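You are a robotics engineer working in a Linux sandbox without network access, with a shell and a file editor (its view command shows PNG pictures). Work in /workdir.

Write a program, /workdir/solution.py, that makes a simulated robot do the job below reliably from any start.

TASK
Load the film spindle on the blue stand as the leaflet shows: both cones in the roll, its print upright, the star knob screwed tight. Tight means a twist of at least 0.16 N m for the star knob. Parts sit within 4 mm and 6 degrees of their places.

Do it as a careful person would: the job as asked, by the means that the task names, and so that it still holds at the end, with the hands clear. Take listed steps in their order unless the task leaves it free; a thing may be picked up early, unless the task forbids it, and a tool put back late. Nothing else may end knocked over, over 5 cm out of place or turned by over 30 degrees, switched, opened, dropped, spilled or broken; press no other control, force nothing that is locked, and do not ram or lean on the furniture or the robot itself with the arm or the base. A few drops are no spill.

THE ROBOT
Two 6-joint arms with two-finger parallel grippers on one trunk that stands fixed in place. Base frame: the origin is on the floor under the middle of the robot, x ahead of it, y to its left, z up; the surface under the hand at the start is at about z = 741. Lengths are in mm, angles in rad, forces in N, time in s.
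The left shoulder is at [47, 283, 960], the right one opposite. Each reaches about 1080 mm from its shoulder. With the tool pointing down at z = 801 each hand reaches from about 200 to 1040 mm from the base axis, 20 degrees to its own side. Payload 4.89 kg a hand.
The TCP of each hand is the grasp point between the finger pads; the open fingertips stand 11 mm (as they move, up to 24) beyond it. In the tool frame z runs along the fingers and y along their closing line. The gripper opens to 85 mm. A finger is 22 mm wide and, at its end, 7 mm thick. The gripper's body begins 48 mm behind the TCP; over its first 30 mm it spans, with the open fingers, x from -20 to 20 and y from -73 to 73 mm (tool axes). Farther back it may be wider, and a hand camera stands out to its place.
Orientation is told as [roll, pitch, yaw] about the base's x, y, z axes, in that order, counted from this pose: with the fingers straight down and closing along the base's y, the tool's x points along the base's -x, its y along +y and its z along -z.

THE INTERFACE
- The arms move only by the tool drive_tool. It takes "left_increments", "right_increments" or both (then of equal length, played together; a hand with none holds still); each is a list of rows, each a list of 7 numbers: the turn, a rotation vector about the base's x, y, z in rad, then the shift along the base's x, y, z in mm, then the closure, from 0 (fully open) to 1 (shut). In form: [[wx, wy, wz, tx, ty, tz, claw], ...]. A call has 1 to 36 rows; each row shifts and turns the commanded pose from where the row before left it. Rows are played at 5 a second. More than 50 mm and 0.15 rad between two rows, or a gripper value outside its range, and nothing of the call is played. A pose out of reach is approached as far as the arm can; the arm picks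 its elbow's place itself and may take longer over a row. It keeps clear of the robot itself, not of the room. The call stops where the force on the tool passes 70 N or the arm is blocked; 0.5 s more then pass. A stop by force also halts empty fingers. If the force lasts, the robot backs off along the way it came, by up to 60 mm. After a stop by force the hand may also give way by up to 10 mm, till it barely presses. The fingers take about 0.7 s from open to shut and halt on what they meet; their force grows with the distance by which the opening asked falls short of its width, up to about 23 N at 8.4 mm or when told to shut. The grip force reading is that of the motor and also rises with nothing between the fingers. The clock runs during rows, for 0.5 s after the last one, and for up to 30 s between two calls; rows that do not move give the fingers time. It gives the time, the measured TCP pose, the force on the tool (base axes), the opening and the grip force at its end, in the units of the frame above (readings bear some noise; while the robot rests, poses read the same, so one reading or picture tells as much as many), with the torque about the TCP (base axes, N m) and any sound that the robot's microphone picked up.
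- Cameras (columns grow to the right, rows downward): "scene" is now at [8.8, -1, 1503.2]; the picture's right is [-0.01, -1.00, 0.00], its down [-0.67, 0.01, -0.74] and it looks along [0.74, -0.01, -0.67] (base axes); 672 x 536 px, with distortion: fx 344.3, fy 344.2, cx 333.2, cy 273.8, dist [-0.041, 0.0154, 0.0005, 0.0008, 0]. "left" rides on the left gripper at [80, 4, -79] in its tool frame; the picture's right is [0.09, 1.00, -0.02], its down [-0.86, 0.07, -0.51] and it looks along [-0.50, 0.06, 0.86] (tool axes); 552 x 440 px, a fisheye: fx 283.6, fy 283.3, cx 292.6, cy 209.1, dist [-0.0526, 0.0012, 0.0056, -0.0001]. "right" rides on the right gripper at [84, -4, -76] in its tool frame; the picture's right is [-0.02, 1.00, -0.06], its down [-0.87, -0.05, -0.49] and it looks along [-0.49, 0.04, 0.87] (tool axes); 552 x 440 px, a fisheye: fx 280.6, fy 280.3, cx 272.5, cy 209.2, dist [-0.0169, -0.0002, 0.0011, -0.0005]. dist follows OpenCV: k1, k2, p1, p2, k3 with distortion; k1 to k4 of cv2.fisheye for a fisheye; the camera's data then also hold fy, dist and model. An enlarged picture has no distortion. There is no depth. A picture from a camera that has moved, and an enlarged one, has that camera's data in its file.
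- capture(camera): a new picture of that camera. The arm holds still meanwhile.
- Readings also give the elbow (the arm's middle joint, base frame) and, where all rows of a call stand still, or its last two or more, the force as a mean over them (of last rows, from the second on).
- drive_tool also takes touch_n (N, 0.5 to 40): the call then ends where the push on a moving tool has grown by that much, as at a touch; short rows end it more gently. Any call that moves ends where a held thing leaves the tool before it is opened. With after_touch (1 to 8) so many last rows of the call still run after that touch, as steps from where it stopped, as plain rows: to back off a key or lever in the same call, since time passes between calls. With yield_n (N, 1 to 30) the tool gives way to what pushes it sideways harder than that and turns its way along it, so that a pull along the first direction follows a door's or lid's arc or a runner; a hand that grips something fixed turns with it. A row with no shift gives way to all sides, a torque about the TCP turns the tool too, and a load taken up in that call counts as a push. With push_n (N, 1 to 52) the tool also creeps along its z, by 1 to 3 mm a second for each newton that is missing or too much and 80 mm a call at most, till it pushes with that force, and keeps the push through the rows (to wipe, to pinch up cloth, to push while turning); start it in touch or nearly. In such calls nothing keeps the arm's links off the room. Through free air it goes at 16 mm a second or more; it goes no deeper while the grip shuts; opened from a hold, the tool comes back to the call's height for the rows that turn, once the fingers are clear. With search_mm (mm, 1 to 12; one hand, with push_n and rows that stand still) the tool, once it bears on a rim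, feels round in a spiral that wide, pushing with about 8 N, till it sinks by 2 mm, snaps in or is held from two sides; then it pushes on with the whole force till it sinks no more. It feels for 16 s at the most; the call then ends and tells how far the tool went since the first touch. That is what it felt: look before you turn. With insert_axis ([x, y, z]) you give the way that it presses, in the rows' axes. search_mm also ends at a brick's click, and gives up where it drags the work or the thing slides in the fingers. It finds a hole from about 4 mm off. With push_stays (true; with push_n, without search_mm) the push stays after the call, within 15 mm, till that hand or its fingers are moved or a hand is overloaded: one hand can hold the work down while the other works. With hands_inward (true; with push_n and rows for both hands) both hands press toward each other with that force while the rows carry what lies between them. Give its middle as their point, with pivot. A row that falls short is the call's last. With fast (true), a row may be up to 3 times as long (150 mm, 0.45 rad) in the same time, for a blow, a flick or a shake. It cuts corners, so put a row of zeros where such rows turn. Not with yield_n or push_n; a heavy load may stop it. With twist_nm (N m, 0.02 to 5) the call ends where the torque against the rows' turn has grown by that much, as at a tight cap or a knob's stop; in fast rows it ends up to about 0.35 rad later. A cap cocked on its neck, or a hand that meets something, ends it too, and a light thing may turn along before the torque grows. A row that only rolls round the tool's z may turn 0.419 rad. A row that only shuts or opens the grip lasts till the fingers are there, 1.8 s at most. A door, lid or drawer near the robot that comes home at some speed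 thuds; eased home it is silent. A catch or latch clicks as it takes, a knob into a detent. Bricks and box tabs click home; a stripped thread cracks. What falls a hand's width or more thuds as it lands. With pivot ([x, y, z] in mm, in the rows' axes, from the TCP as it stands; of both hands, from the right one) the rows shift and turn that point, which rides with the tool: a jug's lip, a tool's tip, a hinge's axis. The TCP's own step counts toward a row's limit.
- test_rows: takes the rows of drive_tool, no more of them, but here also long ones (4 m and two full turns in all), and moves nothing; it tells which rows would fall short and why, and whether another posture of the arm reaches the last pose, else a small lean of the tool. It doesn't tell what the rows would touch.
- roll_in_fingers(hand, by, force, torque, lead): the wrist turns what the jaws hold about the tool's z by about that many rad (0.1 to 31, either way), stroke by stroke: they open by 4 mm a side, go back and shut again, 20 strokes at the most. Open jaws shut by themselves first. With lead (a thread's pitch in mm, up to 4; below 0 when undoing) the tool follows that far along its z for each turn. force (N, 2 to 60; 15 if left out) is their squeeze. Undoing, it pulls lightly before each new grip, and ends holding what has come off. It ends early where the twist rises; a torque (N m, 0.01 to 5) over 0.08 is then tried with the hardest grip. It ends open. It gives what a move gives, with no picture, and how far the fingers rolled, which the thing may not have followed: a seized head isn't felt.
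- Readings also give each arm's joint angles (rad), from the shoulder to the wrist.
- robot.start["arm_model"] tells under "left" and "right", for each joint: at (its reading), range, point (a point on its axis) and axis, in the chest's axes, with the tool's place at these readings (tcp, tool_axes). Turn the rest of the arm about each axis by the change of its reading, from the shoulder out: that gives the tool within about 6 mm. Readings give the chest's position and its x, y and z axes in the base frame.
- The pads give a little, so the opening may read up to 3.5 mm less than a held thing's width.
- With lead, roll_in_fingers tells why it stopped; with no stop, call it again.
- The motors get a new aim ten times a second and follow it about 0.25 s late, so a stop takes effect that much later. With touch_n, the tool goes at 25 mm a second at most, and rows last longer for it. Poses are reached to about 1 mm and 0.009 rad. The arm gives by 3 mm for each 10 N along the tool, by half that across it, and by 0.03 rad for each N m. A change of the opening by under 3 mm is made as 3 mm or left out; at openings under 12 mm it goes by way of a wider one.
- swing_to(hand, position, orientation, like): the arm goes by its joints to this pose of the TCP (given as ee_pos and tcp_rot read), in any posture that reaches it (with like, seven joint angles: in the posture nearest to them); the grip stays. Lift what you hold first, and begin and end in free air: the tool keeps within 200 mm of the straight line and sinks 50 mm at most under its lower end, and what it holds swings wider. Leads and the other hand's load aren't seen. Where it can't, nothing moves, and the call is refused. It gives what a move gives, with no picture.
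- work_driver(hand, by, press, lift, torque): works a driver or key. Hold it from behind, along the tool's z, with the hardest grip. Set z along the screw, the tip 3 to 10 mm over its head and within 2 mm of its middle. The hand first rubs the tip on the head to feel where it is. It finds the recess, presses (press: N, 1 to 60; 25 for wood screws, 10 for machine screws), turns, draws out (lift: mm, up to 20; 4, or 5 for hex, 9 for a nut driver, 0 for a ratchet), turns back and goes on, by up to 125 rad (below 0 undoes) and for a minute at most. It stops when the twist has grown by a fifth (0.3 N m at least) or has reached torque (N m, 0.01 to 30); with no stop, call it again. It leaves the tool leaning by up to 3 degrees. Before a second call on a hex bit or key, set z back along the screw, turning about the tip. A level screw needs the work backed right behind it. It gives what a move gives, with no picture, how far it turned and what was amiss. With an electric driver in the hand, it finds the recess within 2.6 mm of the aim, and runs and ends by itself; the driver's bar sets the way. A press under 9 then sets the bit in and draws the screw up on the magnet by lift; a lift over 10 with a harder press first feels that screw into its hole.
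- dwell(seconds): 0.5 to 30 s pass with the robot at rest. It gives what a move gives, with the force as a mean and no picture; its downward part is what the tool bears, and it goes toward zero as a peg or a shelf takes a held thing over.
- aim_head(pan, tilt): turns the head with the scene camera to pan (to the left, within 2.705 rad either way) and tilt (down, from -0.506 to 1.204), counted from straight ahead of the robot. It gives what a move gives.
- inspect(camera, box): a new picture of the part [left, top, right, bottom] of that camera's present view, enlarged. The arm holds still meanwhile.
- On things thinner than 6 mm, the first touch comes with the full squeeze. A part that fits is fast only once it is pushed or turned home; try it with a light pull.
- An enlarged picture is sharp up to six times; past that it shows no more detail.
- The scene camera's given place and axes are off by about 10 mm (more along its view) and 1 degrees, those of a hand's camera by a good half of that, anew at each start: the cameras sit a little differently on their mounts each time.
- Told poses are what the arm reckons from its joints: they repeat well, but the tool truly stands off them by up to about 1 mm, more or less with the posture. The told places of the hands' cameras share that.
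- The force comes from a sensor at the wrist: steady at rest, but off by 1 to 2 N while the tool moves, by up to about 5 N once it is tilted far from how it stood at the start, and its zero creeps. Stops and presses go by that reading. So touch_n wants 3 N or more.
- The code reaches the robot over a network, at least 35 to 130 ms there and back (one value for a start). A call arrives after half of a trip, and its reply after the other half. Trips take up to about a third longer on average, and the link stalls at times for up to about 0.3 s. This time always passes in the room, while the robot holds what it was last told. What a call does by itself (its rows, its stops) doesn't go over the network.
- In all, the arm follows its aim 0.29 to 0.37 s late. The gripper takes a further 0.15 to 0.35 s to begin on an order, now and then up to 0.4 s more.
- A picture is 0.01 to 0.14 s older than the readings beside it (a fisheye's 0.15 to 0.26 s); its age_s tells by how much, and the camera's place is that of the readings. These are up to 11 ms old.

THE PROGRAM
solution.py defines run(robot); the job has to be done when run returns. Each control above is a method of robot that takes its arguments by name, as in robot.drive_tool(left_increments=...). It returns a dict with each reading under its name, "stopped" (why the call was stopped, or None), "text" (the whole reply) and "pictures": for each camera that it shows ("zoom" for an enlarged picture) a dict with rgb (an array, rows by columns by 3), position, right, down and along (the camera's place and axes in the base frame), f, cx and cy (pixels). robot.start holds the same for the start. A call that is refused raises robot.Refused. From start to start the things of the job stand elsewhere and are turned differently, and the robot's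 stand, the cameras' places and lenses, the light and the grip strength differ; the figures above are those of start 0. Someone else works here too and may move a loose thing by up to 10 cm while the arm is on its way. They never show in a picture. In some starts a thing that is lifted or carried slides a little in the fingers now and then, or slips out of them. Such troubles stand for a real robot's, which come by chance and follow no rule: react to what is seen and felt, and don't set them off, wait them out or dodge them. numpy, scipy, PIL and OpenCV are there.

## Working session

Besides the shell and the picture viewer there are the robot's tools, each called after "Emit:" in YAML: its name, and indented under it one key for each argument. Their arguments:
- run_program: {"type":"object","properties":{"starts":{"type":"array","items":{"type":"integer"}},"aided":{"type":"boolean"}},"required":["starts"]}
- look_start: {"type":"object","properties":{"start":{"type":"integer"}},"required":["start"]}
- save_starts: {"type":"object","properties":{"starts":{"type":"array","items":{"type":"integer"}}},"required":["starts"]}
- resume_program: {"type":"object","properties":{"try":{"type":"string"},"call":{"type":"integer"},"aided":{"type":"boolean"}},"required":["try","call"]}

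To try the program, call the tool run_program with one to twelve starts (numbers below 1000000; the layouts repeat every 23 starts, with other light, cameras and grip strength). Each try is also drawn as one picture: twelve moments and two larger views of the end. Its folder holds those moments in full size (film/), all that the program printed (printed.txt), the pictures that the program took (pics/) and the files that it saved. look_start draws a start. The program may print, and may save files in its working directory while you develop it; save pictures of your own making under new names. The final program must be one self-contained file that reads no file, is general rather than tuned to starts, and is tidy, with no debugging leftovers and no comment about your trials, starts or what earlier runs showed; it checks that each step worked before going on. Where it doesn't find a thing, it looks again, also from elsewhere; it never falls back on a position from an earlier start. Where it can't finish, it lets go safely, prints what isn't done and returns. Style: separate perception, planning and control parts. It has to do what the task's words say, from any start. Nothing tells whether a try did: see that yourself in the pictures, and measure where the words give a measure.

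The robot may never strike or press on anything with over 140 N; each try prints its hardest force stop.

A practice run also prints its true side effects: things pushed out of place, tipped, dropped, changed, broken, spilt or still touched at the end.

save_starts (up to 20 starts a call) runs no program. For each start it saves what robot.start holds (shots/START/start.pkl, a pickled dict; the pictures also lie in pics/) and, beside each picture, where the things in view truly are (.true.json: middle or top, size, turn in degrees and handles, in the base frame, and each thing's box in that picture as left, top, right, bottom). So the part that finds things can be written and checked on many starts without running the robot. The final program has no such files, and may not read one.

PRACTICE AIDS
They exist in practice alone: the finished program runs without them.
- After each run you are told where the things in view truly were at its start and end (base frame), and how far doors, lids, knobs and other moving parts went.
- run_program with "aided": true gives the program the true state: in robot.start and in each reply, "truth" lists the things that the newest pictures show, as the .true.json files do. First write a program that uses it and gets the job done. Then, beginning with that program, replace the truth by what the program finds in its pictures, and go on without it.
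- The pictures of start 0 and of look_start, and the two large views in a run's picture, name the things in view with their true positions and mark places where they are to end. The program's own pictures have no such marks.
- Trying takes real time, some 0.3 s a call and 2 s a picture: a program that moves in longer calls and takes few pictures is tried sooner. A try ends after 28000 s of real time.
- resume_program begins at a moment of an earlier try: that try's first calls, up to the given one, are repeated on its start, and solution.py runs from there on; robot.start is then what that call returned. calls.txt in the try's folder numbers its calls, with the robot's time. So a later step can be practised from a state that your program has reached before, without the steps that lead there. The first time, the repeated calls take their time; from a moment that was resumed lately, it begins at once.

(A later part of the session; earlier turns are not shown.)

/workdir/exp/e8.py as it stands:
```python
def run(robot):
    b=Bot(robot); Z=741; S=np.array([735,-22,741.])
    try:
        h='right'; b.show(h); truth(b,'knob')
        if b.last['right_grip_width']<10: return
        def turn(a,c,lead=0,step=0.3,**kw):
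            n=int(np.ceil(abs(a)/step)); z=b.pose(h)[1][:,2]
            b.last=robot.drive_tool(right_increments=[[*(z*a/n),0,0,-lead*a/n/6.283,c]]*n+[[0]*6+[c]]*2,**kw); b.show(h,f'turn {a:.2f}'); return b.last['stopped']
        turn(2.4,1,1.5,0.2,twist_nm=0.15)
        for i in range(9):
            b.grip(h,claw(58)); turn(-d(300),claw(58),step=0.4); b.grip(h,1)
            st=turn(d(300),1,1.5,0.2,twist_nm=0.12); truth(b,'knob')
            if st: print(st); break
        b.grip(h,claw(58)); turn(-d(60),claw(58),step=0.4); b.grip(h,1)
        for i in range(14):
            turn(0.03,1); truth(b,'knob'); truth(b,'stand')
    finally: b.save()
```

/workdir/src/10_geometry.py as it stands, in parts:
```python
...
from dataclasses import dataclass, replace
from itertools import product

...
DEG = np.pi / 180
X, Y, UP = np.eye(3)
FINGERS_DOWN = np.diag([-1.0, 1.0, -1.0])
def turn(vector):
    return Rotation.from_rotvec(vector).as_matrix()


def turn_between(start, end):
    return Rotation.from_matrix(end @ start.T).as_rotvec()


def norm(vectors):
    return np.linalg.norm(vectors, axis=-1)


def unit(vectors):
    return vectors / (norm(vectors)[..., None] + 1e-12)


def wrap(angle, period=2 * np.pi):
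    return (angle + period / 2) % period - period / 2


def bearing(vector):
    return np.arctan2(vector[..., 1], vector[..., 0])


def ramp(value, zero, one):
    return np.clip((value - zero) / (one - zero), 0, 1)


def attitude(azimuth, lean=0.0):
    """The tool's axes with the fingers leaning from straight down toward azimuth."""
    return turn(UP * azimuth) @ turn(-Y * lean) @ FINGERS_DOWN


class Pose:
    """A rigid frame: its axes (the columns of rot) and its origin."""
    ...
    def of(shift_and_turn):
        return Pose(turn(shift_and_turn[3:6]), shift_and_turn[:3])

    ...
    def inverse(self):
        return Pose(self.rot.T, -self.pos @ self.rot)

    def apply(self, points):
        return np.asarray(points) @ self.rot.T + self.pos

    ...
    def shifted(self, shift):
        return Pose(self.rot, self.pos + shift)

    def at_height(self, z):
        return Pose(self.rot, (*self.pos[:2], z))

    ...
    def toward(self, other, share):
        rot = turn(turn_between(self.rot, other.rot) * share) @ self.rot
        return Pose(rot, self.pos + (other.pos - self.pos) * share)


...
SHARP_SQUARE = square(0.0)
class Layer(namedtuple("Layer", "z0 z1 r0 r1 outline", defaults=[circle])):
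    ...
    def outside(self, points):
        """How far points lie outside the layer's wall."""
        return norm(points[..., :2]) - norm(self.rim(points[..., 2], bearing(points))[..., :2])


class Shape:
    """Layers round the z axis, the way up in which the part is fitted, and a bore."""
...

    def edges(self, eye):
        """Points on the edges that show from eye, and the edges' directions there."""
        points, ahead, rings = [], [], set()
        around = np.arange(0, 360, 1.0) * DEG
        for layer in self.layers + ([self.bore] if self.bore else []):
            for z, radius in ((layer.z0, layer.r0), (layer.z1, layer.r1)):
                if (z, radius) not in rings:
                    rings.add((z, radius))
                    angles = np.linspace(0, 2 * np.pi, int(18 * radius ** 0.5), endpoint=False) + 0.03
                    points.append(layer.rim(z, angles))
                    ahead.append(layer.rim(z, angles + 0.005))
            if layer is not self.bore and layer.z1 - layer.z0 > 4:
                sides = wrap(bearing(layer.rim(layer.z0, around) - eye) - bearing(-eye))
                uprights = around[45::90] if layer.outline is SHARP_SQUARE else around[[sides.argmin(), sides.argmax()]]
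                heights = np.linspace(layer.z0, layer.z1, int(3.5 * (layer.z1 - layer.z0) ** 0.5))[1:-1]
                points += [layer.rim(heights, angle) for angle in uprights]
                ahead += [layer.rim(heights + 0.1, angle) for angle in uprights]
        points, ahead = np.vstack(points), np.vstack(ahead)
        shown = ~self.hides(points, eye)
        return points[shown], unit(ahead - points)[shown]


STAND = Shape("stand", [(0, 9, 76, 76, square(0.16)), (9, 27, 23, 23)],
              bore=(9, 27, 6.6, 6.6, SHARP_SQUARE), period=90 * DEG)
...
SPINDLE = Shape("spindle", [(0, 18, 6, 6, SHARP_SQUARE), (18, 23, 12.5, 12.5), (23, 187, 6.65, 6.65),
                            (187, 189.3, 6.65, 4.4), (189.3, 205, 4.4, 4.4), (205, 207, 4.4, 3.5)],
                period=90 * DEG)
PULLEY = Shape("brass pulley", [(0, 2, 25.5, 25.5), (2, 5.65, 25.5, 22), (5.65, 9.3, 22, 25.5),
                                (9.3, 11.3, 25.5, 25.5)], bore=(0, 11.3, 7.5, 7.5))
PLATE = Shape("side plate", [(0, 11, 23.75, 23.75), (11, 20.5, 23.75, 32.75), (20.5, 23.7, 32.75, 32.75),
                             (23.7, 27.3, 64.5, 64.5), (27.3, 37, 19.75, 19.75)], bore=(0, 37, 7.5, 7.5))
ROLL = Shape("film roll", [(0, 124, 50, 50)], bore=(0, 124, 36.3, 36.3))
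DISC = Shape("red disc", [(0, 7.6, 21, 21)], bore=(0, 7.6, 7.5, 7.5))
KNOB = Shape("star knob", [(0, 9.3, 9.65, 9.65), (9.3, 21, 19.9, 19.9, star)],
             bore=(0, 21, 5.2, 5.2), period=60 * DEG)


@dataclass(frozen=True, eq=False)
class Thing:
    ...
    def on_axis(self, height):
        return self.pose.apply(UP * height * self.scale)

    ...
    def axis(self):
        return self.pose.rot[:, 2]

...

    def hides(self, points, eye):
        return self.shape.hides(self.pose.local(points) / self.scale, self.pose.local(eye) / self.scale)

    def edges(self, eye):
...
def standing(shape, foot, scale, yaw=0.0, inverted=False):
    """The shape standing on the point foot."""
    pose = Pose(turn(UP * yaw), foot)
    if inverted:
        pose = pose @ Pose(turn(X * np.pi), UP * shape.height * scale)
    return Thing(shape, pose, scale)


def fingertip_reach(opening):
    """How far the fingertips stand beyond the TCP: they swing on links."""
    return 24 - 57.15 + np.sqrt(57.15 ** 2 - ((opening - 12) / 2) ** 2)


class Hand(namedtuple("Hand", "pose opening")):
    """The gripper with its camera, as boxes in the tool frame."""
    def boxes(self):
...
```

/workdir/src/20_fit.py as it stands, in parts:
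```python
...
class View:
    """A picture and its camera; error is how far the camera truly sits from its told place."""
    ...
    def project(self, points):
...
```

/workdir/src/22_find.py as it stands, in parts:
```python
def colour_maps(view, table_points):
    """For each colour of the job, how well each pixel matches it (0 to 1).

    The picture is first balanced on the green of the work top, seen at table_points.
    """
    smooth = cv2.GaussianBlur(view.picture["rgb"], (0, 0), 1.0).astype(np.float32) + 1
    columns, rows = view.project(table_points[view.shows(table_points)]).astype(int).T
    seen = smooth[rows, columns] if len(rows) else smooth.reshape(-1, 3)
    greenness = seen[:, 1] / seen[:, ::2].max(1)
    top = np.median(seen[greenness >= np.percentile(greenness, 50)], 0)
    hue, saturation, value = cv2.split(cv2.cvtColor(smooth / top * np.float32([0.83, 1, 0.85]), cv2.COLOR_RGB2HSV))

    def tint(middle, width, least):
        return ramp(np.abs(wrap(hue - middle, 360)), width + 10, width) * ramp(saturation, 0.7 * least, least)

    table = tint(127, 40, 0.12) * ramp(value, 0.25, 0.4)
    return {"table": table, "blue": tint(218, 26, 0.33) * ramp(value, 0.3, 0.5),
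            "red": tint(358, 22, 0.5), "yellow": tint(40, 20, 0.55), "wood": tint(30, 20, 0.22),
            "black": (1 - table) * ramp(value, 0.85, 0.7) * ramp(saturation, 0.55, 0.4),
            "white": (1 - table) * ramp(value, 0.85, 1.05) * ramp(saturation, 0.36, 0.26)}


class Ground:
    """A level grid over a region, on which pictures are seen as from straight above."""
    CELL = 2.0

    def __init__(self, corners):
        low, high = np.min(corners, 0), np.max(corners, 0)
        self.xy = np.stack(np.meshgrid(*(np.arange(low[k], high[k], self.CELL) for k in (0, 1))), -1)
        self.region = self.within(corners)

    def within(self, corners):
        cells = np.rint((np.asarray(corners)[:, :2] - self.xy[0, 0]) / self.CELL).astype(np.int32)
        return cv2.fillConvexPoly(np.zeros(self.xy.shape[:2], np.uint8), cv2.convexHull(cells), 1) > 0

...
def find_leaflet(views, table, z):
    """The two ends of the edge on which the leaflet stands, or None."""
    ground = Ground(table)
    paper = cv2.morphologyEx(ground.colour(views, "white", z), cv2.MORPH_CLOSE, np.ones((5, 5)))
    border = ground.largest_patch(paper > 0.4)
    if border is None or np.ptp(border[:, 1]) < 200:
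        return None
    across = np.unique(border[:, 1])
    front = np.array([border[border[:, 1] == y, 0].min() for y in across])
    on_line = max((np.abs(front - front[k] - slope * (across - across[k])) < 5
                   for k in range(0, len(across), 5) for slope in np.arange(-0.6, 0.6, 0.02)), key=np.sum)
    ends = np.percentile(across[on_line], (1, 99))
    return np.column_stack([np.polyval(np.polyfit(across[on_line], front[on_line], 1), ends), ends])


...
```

```bash
cd /workdir && python3 - <<'X'
p='/workdir/src/22_find.py'; s=open(p).read()
s=s.replace("table = tint(127, 40, 0.12) * ramp(value, 0.25, 0.4)","table = tint(127, 40, 0.12) * ramp(value, 0.25, 0.4) * ramp(value, 1.5, 1.35) * ramp(smooth.min(2), 240, 225)")
s=s.replace('"yellow": tint(40, 20, 0.55)','"yellow": tint(43, 23, 0.53)').replace('"red": tint(358, 22, 0.5)','"red": tint(2, 23, 0.5)').replace('tint(218, 26, 0.33)','tint(218, 26, 0.3)')
s=s.replace('''    """The two ends of the edge on which the leaflet stands, or None."""''','''    """The leaflet, as a block behind the edge on which it stands, or None."""''')
s=s.replace('''    ends = np.percentile(across[on_line], (1, 99))
    return np.column_stack([np.polyval(np.polyfit(across[on_line], front[on_line], 1), ends), ends])
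''','''    line, middle = np.polyfit(across[on_line], front[on_line], 1), np.mean(np.percentile(across[on_line], (2, 98)))
    back = unit(np.array([1, -line[0], 0]))
    return standing(LEAFLET, (np.polyval(line, middle), middle, z) + back * LEAFLET.radius, 1.0, bearing(back))
''')
open(p,'w').write(s)
p='/workdir/src/10_geometry.py'; s=open(p).read()
s=s.replace('''             bore=(0, 21, 5.2, 5.2), period=60 * DEG)
''','''             bore=(0, 21, 5.2, 5.2), period=60 * DEG)
LEAFLET = Shape("leaflet", [(0, 300, 270, 205, SHARP_SQUARE)])
''')
s=s.replace('''    def edges(self, eye):
        points, directions = self.shape''','''    def distance(self, points, far=60.0):
        """The least distance of any of the points, up to far."""
        local = self.pose.local(points) / self.scale
        local = local[(norm(local[:, :2]) < 1.42 * self.shape.radius + far)
                      & (np.abs(local[:, 2] - self.shape.height / 2) < self.shape.height / 2 + far)]
        for layer in self.shape.layers if len(local) else ():
            beyond = np.maximum(layer.z0 - local[:, 2], local[:, 2] - layer.z1)
            far = min(far, np.hypot(layer.outside(local).clip(0), beyond.clip(0)).min())
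        return far

    def edges(self, eye):
        points, directions = self.shape''')
s=s.replace('''    def hides(self, points, eye):
        points, eye = self.pose.local(points), self.pose.local(eye)
''','''    def points(self):
        return self.pose.apply(self.skin(round(self.opening)))

    @staticmethod
    @lru_cache(maxsize=None)
    def skin(opening):
        points = []
        for low, high in Hand(Pose(), opening).boxes():
            grid = np.array(list(product(*map(np.linspace, low, high, ((high - low) // 14 + 2).astype(int)))))
            points.append(grid[((grid == low) | (grid == high)).any(1)])
        return np.vstack(points)

    def hides(self, points, eye):
        points, eye = self.pose.local(points), self.pose.local(eye)
''')
s=s.replace("from itertools","from functools import lru_cache\nfrom itertools")
open(p,'w').write(s)
X
cat > src/24_calib.py <<'X'


def calibrate(sightings, guess):
    """A hand camera's mounting error and the stand, from sightings (view, stand as fitted in it)."""
    face = STAND.layers[0].z1

    def unpack(unknowns):
        shift, yaw, scale = unknowns[6:9], unknowns[9], unknowns[10]
        return Pose.of(unknowns), standing(STAND, guess.bottom + shift, guess.scale + scale, guess.yaw + yaw)

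    def misfit(unknowns):
        error, stand = unpack(unknowns)
        terms = [unknowns / ([5] * 3 + [0.6 * DEG] * 3 + [30, 30, 15, 5 * DEG, 0.05])]
        for view, seen in sightings:
            camera = view.told @ error
            place = camera.apply(view.camera.local(seen.on_axis(face)) * stand.scale / seen.scale)
            axes = camera.rot @ view.camera.rot.T @ seen.pose.rot
            terms += [(place - stand.on_axis(face)) / 0.5, turn_between(stand.pose.rot, axes) / (0.25 * DEG)]
        return np.concatenate(terms)

    return unpack(least_squares(misfit, np.zeros(11), x_scale="jac", loss="soft_l1", f_scale=2).x)
X
cat > src/30_plan.py <<'X'


# =============================================================================
# Planning
# =============================================================================

# With this lean the spindle passes by the hand while a part goes all the way down it.
FULL_LEAN = 42 * DEG
LEAST_CLEARANCE, AMPLE_CLEARANCE = 3, 30


@dataclass(frozen=True)
class Step:
    """A step of the leaflet, with the grip for its part."""
    name: str
    shape: Shape
    seat: float          # height of the part's underside over the table, once fitted
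    width: float         # between the pads
    tips: float          # height of the fingertips over the part's underside
    leans: tuple
    inverted: bool = False
    aside: float = 0.0   # of the grip from the part's axis

    def grasp(self, foot, scale, azimuth, lean, wall=1):
        """The tool's pose on the part standing at foot."""
        rot, corner = attitude(azimuth, lean), 11 * lean / FULL_LEAN
        point = foot + UP * (self.tips * scale + (11 - corner) * np.sin(lean)) + rot[:, 1] * wall * self.aside * scale
        return Pose(rot, point - rot @ (corner, 0, fingertip_reach(self.width * scale)))

    @property
    def opening(self):
        return self.width + 22


ANY_LEAN = (0.0, 20 * DEG, FULL_LEAN)
STEPS = [
    Step("spindle", SPINDLE, 9, 13.3, 115, (FULL_LEAN,)),
    Step("brass pulley", PULLEY, 32, 51, 1.5, (FULL_LEAN,)),
    Step("lower plate", PLATE, 43.5, 47.5, 26.5, (FULL_LEAN,), inverted=True),
    Step("film roll", ROLL, 57, 20, 98, (FULL_LEAN,), aside=41),
    Step("upper plate", PLATE, 157, 39.5, 28.5, ANY_LEAN),
    Step("red disc", DISC, 194, 42, 1.2, ANY_LEAN),
    Step("star knob", KNOB, 201.6, 41, 6, (0.0,)),
]


class ArmModel:
    """Where an arm reaches with its elbow up, and where its forearm and wrist then are."""
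    LINK_RADIUS = 45

    def __init__(self, model, chest):
        points, axes = np.array(model["point"]), np.array(model["axis"])
        self.base, self.ranges = points[0] + chest, np.array(model["range"])
        self.upper, self.fore = (norm(np.cross(points[b] - points[a], axes[1])) for a, b in ((1, 3), (3, 4)))
        self.aside = (points[5] - points[0]) @ axes[1]
        self.wrist = norm(points[6] - points[5])
        self.tool = (model["tcp"] - points[5]) @ np.array(model["tool_axes"])[2]

    def heading(self, point):
        out = (point - self.base)[:2]
        return bearing(out) - np.arcsin(np.clip(self.aside / norm(out), -1, 1))

    def posture(self, pose):
        """The elbow's bend, the wrist's roll and points along the links; None out of reach."""
        along = pose.rot[:, 2]
        wrist = pose.pos - self.tool * along
        forward, left, _ = turn(UP * self.heading(wrist)).T
        link = unit(np.cross(along, left))
        knee = wrist - self.wrist * link
        out, up = (knee - self.base) @ forward, (knee - self.base) @ UP
        bend = np.arccos(np.clip((out ** 2 + up ** 2 - self.upper ** 2 - self.fore ** 2)
                                 / (2 * self.upper * self.fore), -1, 1))
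        shoulder = np.arctan2(out, up) - np.arctan2(self.fore * np.sin(bend), self.upper + self.fore * np.cos(bend))
        roll = np.arctan2(np.cross(link, pose.rot[:, 0]) @ along, -link @ pose.rot[:, 0])
        angles = np.array([shoulder, bend, shoulder + bend + np.arctan2(link @ UP, link @ forward), roll])
        low, high = self.ranges[[1, 3, 4, 6]].T
        if bend < 0.2 or abs(along @ left) > 0.85 or np.any((angles < low + 0.1) | (angles > high - 0.1)):
            return None
        elbow = self.base + self.upper * (np.sin(shoulder) * forward + np.cos(shoulder) * UP)
        spans = [(elbow, knee - self.aside * left), (knee - 1.15 * self.aside * left, knee),
                 (knee - 25 * link, wrist), (wrist - 25 * along, wrist + 70 * along)]
        return Posture(bend, roll, np.vstack([np.linspace(*span, int(norm(span[1] - span[0]) / 30)) for span in spans]))


Posture = namedtuple("Posture", "bend roll links")
Grip = namedtuple("Grip", "side azimuth lean wall goal_azimuth")


class Planner:
    """Rates poses and ways of the arms against the things on the bench."""

    def __init__(self, start, bench):
        self.bench = bench
        self.arms = {side: ArmModel(model, start["chest position"]) for side, model in start["arm_model"].items()}

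    def clearance(self, side, poses, opening, spared=()):
        """The least room round hand and forearm at these poses; -1 if one is out of reach."""
        postures = [self.arms[side].posture(pose) for pose in poses]
        if not all(postures):
            return -1
        hand = np.vstack([Hand(pose, opening).points() for pose in poses])
        links = np.vstack([posture.links for posture in postures])
        room = links[:, 2].min() - ArmModel.LINK_RADIUS - self.bench.z
        for thing in self.bench.things():
            if thing not in spared:
                room = min(room, thing.distance(hand), thing.distance(links, 100) - ArmModel.LINK_RADIUS)
        return room

    def cost(self, side, pose, opening, spared=(), hang=0.0):
        """How awkward it is to come down to a pose from the travelling height."""
        rise = max(self.bench.travel_height(hang) - pose.pos[2], 0)
        poses = [pose.shifted(UP * min(lift, rise)) for lift in (0, 25, 70, rise)]
        room = self.clearance(side, poses, opening, spared)
        if room < LEAST_CLEARANCE:
            return np.inf
        low, high = (self.arms[side].posture(poses[k]) for k in (0, -1))
        if abs(low.roll) > 100 * DEG:
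            return np.inf
        return 6 * ramp(room, AMPLE_CLEARANCE, 0) ** 2 + 2 * ramp(high.bend, 0.8, 0.2) ** 2 + 0.3 * low.roll ** 2

    def transfer(self, step, thing, goal, goal_yaw=None, leans=None):
        """The best grip for taking thing to stand at goal, or None."""
        bench, options = self.bench, []
        keyed, lobed = goal_yaw is not None, thing.shape is KNOB and thing.axis[2] > 0
        pitch = KNOB.period if lobed else 15 * DEG
        azimuths = wrap(thing.yaw * lobed + np.arange(0, 2 * np.pi - 0.01, pitch))
        goal_azimuths = wrap(np.arange(0, 360, 15) * DEG + (goal_yaw - thing.yaw if keyed else 0))
        change = wrap(goal_azimuths - azimuths[:, None])
        fits = np.abs(wrap(thing.yaw + change - goal_yaw, thing.shape.period)) < 0.01 if keyed else True
        for side, lean, wall in product(self.arms, leans or step.leans, (1, -1) if step.aside else (1,)):
            def costs(foot, choices, spared):
                return np.array([self.cost(side, step.grasp(foot, thing.scale, azimuth, lean, wall), step.opening,
                                           spared, step.tips) for azimuth in choices])
            total = (costs(thing.bottom, azimuths, [thing])[:, None] + 0.2 * change ** 2 + lean
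                     + costs(goal, goal_azimuths, [thing, bench.stand] + bench.stack) + np.where(fits, 0, np.inf))
            first, last = np.unravel_index(total.argmin(), total.shape)
            options.append((total.min(), Grip(side, azimuths[first], lean, wall, goal_azimuths[last])))
        cost, grip = min(options, key=lambda option: option[0])
        return grip if np.isfinite(cost) else None

    def viewpoint(self, side, target, azimuth, lean, distance):
        """A clear pose, as near to that asked as may be, from which the hand's camera sees target; or None."""
        options = []
        for farther, swing, tip in product((0, 50, 110), (0, 20, -20, 45, -45), (0, 15, 30)):
            rot = attitude(azimuth + swing * DEG, lean + tip * DEG)
            seen = np.array([82, 0, -78]) + (distance + farther) * (turn(-Y * 14 * DEG) @ UP)
            options.append((farther / 60 + abs(swing) / 25 + tip / 12, Pose(rot, target - rot @ seen)))
        for _, pose in sorted(options, key=lambda option: option[0]):
            if self.cost(side, pose, 85) < 2.5:
                return pose
        return None

    def route(self, side, start, end, opening, hang=None):
        """The corners of a way between two poses: direct if that is amply clear, else over all things."""
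        between = [start.toward(end, share) for share in np.linspace(0, 1, 9)]
        rolls = [posture.roll for posture in map(self.arms[side].posture, (start, end)) if posture]
        spin = rolls[-1] - rolls[0] if rolls else 0.0
        if hang is None and abs(spin) < 2 and self.clearance(side, between, opening) > 45:
            return [end]
        height = self.bench.travel_height(hang or 0.0)
        up, over = (pose.at_height(max(pose.pos[2], height)) for pose in (start, end))
        halfway = [Pose(up.rot @ turn(-UP * spin / 2), (up.pos + over.pos) / 2)] if abs(spin) >= 2 else []
        return [up, *halfway, over, end]
X
cat > src/26_bench.py <<'X'


class Bench:
    """What is known of the table and the things on it."""

    def __init__(self):
        self.z, self.scale = 741.0, 1.0
        self.table = self.leaflet = self.stand = None
        self.loose, self.stack = [], []

    def things(self):
        return [thing for thing in [self.leaflet, self.stand] + self.loose + self.stack if thing]

    def travel_height(self, hang=0.0):
        """The TCP's height at which the fingers, and what hangs so far under them, pass over the spindle."""
        return self.z + (STAND.bore.z0 + SPINDLE.height + hang) * self.scale + 46

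    def ground(self, around=None, reach=0.0):
        """The free table top, or its part within reach of a point."""
        ground = Ground(self.table if around is None else around[:2] + reach * np.array(list(product((-1, 1), repeat=2))))
        ground.region &= ground.within(self.table)
        if self.leaflet:
            ground.region &= LEAFLET.layers[0].outside(self.leaflet.pose.local(ground.points(self.z))) > 0
        return ground

    def each(self, shape):
        return [thing for thing in self.loose if thing.shape is shape]

    def note(self, seen):
        """Takes in things just seen, clearest first; those not seen are kept where they last were."""
        for shape in {thing.shape for thing in seen}:
            count = (2 if shape is PLATE else 1) - sum(thing.shape is shape for thing in self.stack)
            new, old = [thing for thing in seen if thing.shape is shape][:count], self.each(shape)
            old.sort(key=lambda thing: -min((norm(thing.middle - other.middle) for other in new), default=0))
            self.loose = [thing for thing in self.loose if thing not in old] + (new + old)[:count]

    def forget(self, thing):
        self.loose = [other for other in self.loose if other is not thing]
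X
cat > src/40_control.py <<'X'


# =============================================================================
# Control
# =============================================================================

class Trouble(Exception):
    """A step did not go as planned."""


class Link:
    """The robot's controls, with the newest readings kept."""

    def __init__(self, robot):
        self.robot, self.readings = robot, dict(robot.start)

    def call(self, control, **arguments):
        try:
            reply = getattr(self.robot, control)(**arguments)
        except self.robot.Refused as refusal:
            raise Trouble(f"the robot refused {control}: {refusal}") from refusal
        self.readings.update(reply)
        return reply


class Camera:
    """One of the robot's cameras; carrier gives the pose of what it rides on."""

    def __init__(self, link, name, carrier=Pose):
        self.link, self.name, self.carrier, self.error = link, name, carrier, Pose()
        self.keep(link.readings["pictures"][name])

    def keep(self, picture):
        self.lens, self.mount = picture, self.carrier().inverse() @ View(picture).told

    def capture(self):
        self.keep(self.link.call("capture", camera=self.name)["pictures"][self.name])
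        return View(self.lens, self.error)

    def zoom(self, points, margin=0.0):
        """An enlarged view of the points and what lies within margin of them."""
        whole = View(self.lens)
        whole.camera = self.carrier() @ self.mount @ self.error
        around = margin * unit(np.array(list(product((-1.0, 0.0, 1.0), repeat=3))))
        pixels = whole.project((np.reshape(points, (-1, 1, 3)) + around).reshape(-1, 3))
        low = np.clip(pixels.min(0), 0, whole.size - 40)
        high = np.clip(pixels.max(0), low + 40, whole.size)
        reply = self.link.call("inspect", camera=self.name, box=[int(edge) for edge in (*low, *high)])
        return View(reply["pictures"]["zoom"], self.error)


class Arm:
    """An arm with its gripper and camera. All moves aim at absolute poses."""

    def __init__(self, link, side):
        self.link, self.side, self.closure = link, side, 0.0
        self.camera = Camera(link, side, lambda: self.pose)
        self.held = None  # the thing in the fingers, placed in the tool frame

    def reading(self, name):
        return np.array(self.link.readings[f"{self.side}_{name}"], float)

    @property
    def pose(self):
        return Pose(Rotation.from_euler("xyz", self.reading("tcp_rot")).as_matrix() @ FINGERS_DOWN, self.reading("ee_pos"))

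    @property
    def hand(self):
        return Hand(self.pose, float(self.reading("grip_width")))

    @property
    def load(self):
        return replace(self.held, pose=self.pose @ self.held.pose)

    def hold(self, thing):
        self.held = replace(thing, pose=self.pose.inverse() @ thing.pose)

    def play(self, rows, **guards):
        """Plays rows of turn and shift; gives why they were stopped, or None."""
        for first in range(0, len(rows), 36):
            chunk = [[*map(float, row), self.closure] for row in rows[first:first + 36]]
            stopped = self.link.call("drive_tool", **{f"{self.side}_increments": chunk}, **guards)["stopped"]
            if self.held and (self.hand.opening < 5 or "left the tool" in (stopped or "")):
                name, self.held = self.held.shape.name, None
                raise Trouble(f"the {name} slipped out of the fingers")
            if stopped:
                return stopped
        return None

    def rows(self, targets, stride, eased):
        rows, start = [], self.pose
        for target in targets:
            change = np.concatenate([turn_between(start.rot, target.rot), target.pos - start.pos])
            count = int(np.ceil(max(norm(change[:3]) / 0.14, norm(change[3:]) / stride)))
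            shares = np.array([0.3, 0.7] + [1.0] * (count - 2) + [0.7, 0.3] if eased and count > 1 else [1.0] * count)
            rows += [change * share / shares.sum() for share in shares]
            start = target
        return rows

    def move(self, *targets, stride=45):
        """Goes through free air by way of the targets and comes to rest at the last."""
        stopped = self.play(self.rows(targets, stride, True) + [np.zeros(6)] * 2)
        if stopped or norm(self.pose.pos - targets[-1].pos) > 8:
            raise Trouble(f"the {self.side} arm did not get where it should ({stopped or 'it fell short'})")

    def settle(self, target, within=0.35):
        """Moves to target and takes out what error is left."""
        for _ in range(3):
            self.move(target, stride=20)
            if norm((self.pose.pos - target.pos)[:2]) < within:
                break

    def feel(self, target, force, stride=5):
        """Goes toward target till it meets that force; tells whether it did."""
        return self.play(self.rows([target], stride, False) + [np.zeros(6)], touch_n=force) is not None

    def open(self, opening):
        self.held, self.closure = None, float(np.clip(1 - opening / 85, 0, 1))
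        self.play([np.zeros(6)] * 2)

    def shut(self):
        self.closure = 1.0
        self.play([np.zeros(6)] * 3)
X
```

```text
(no output)
```

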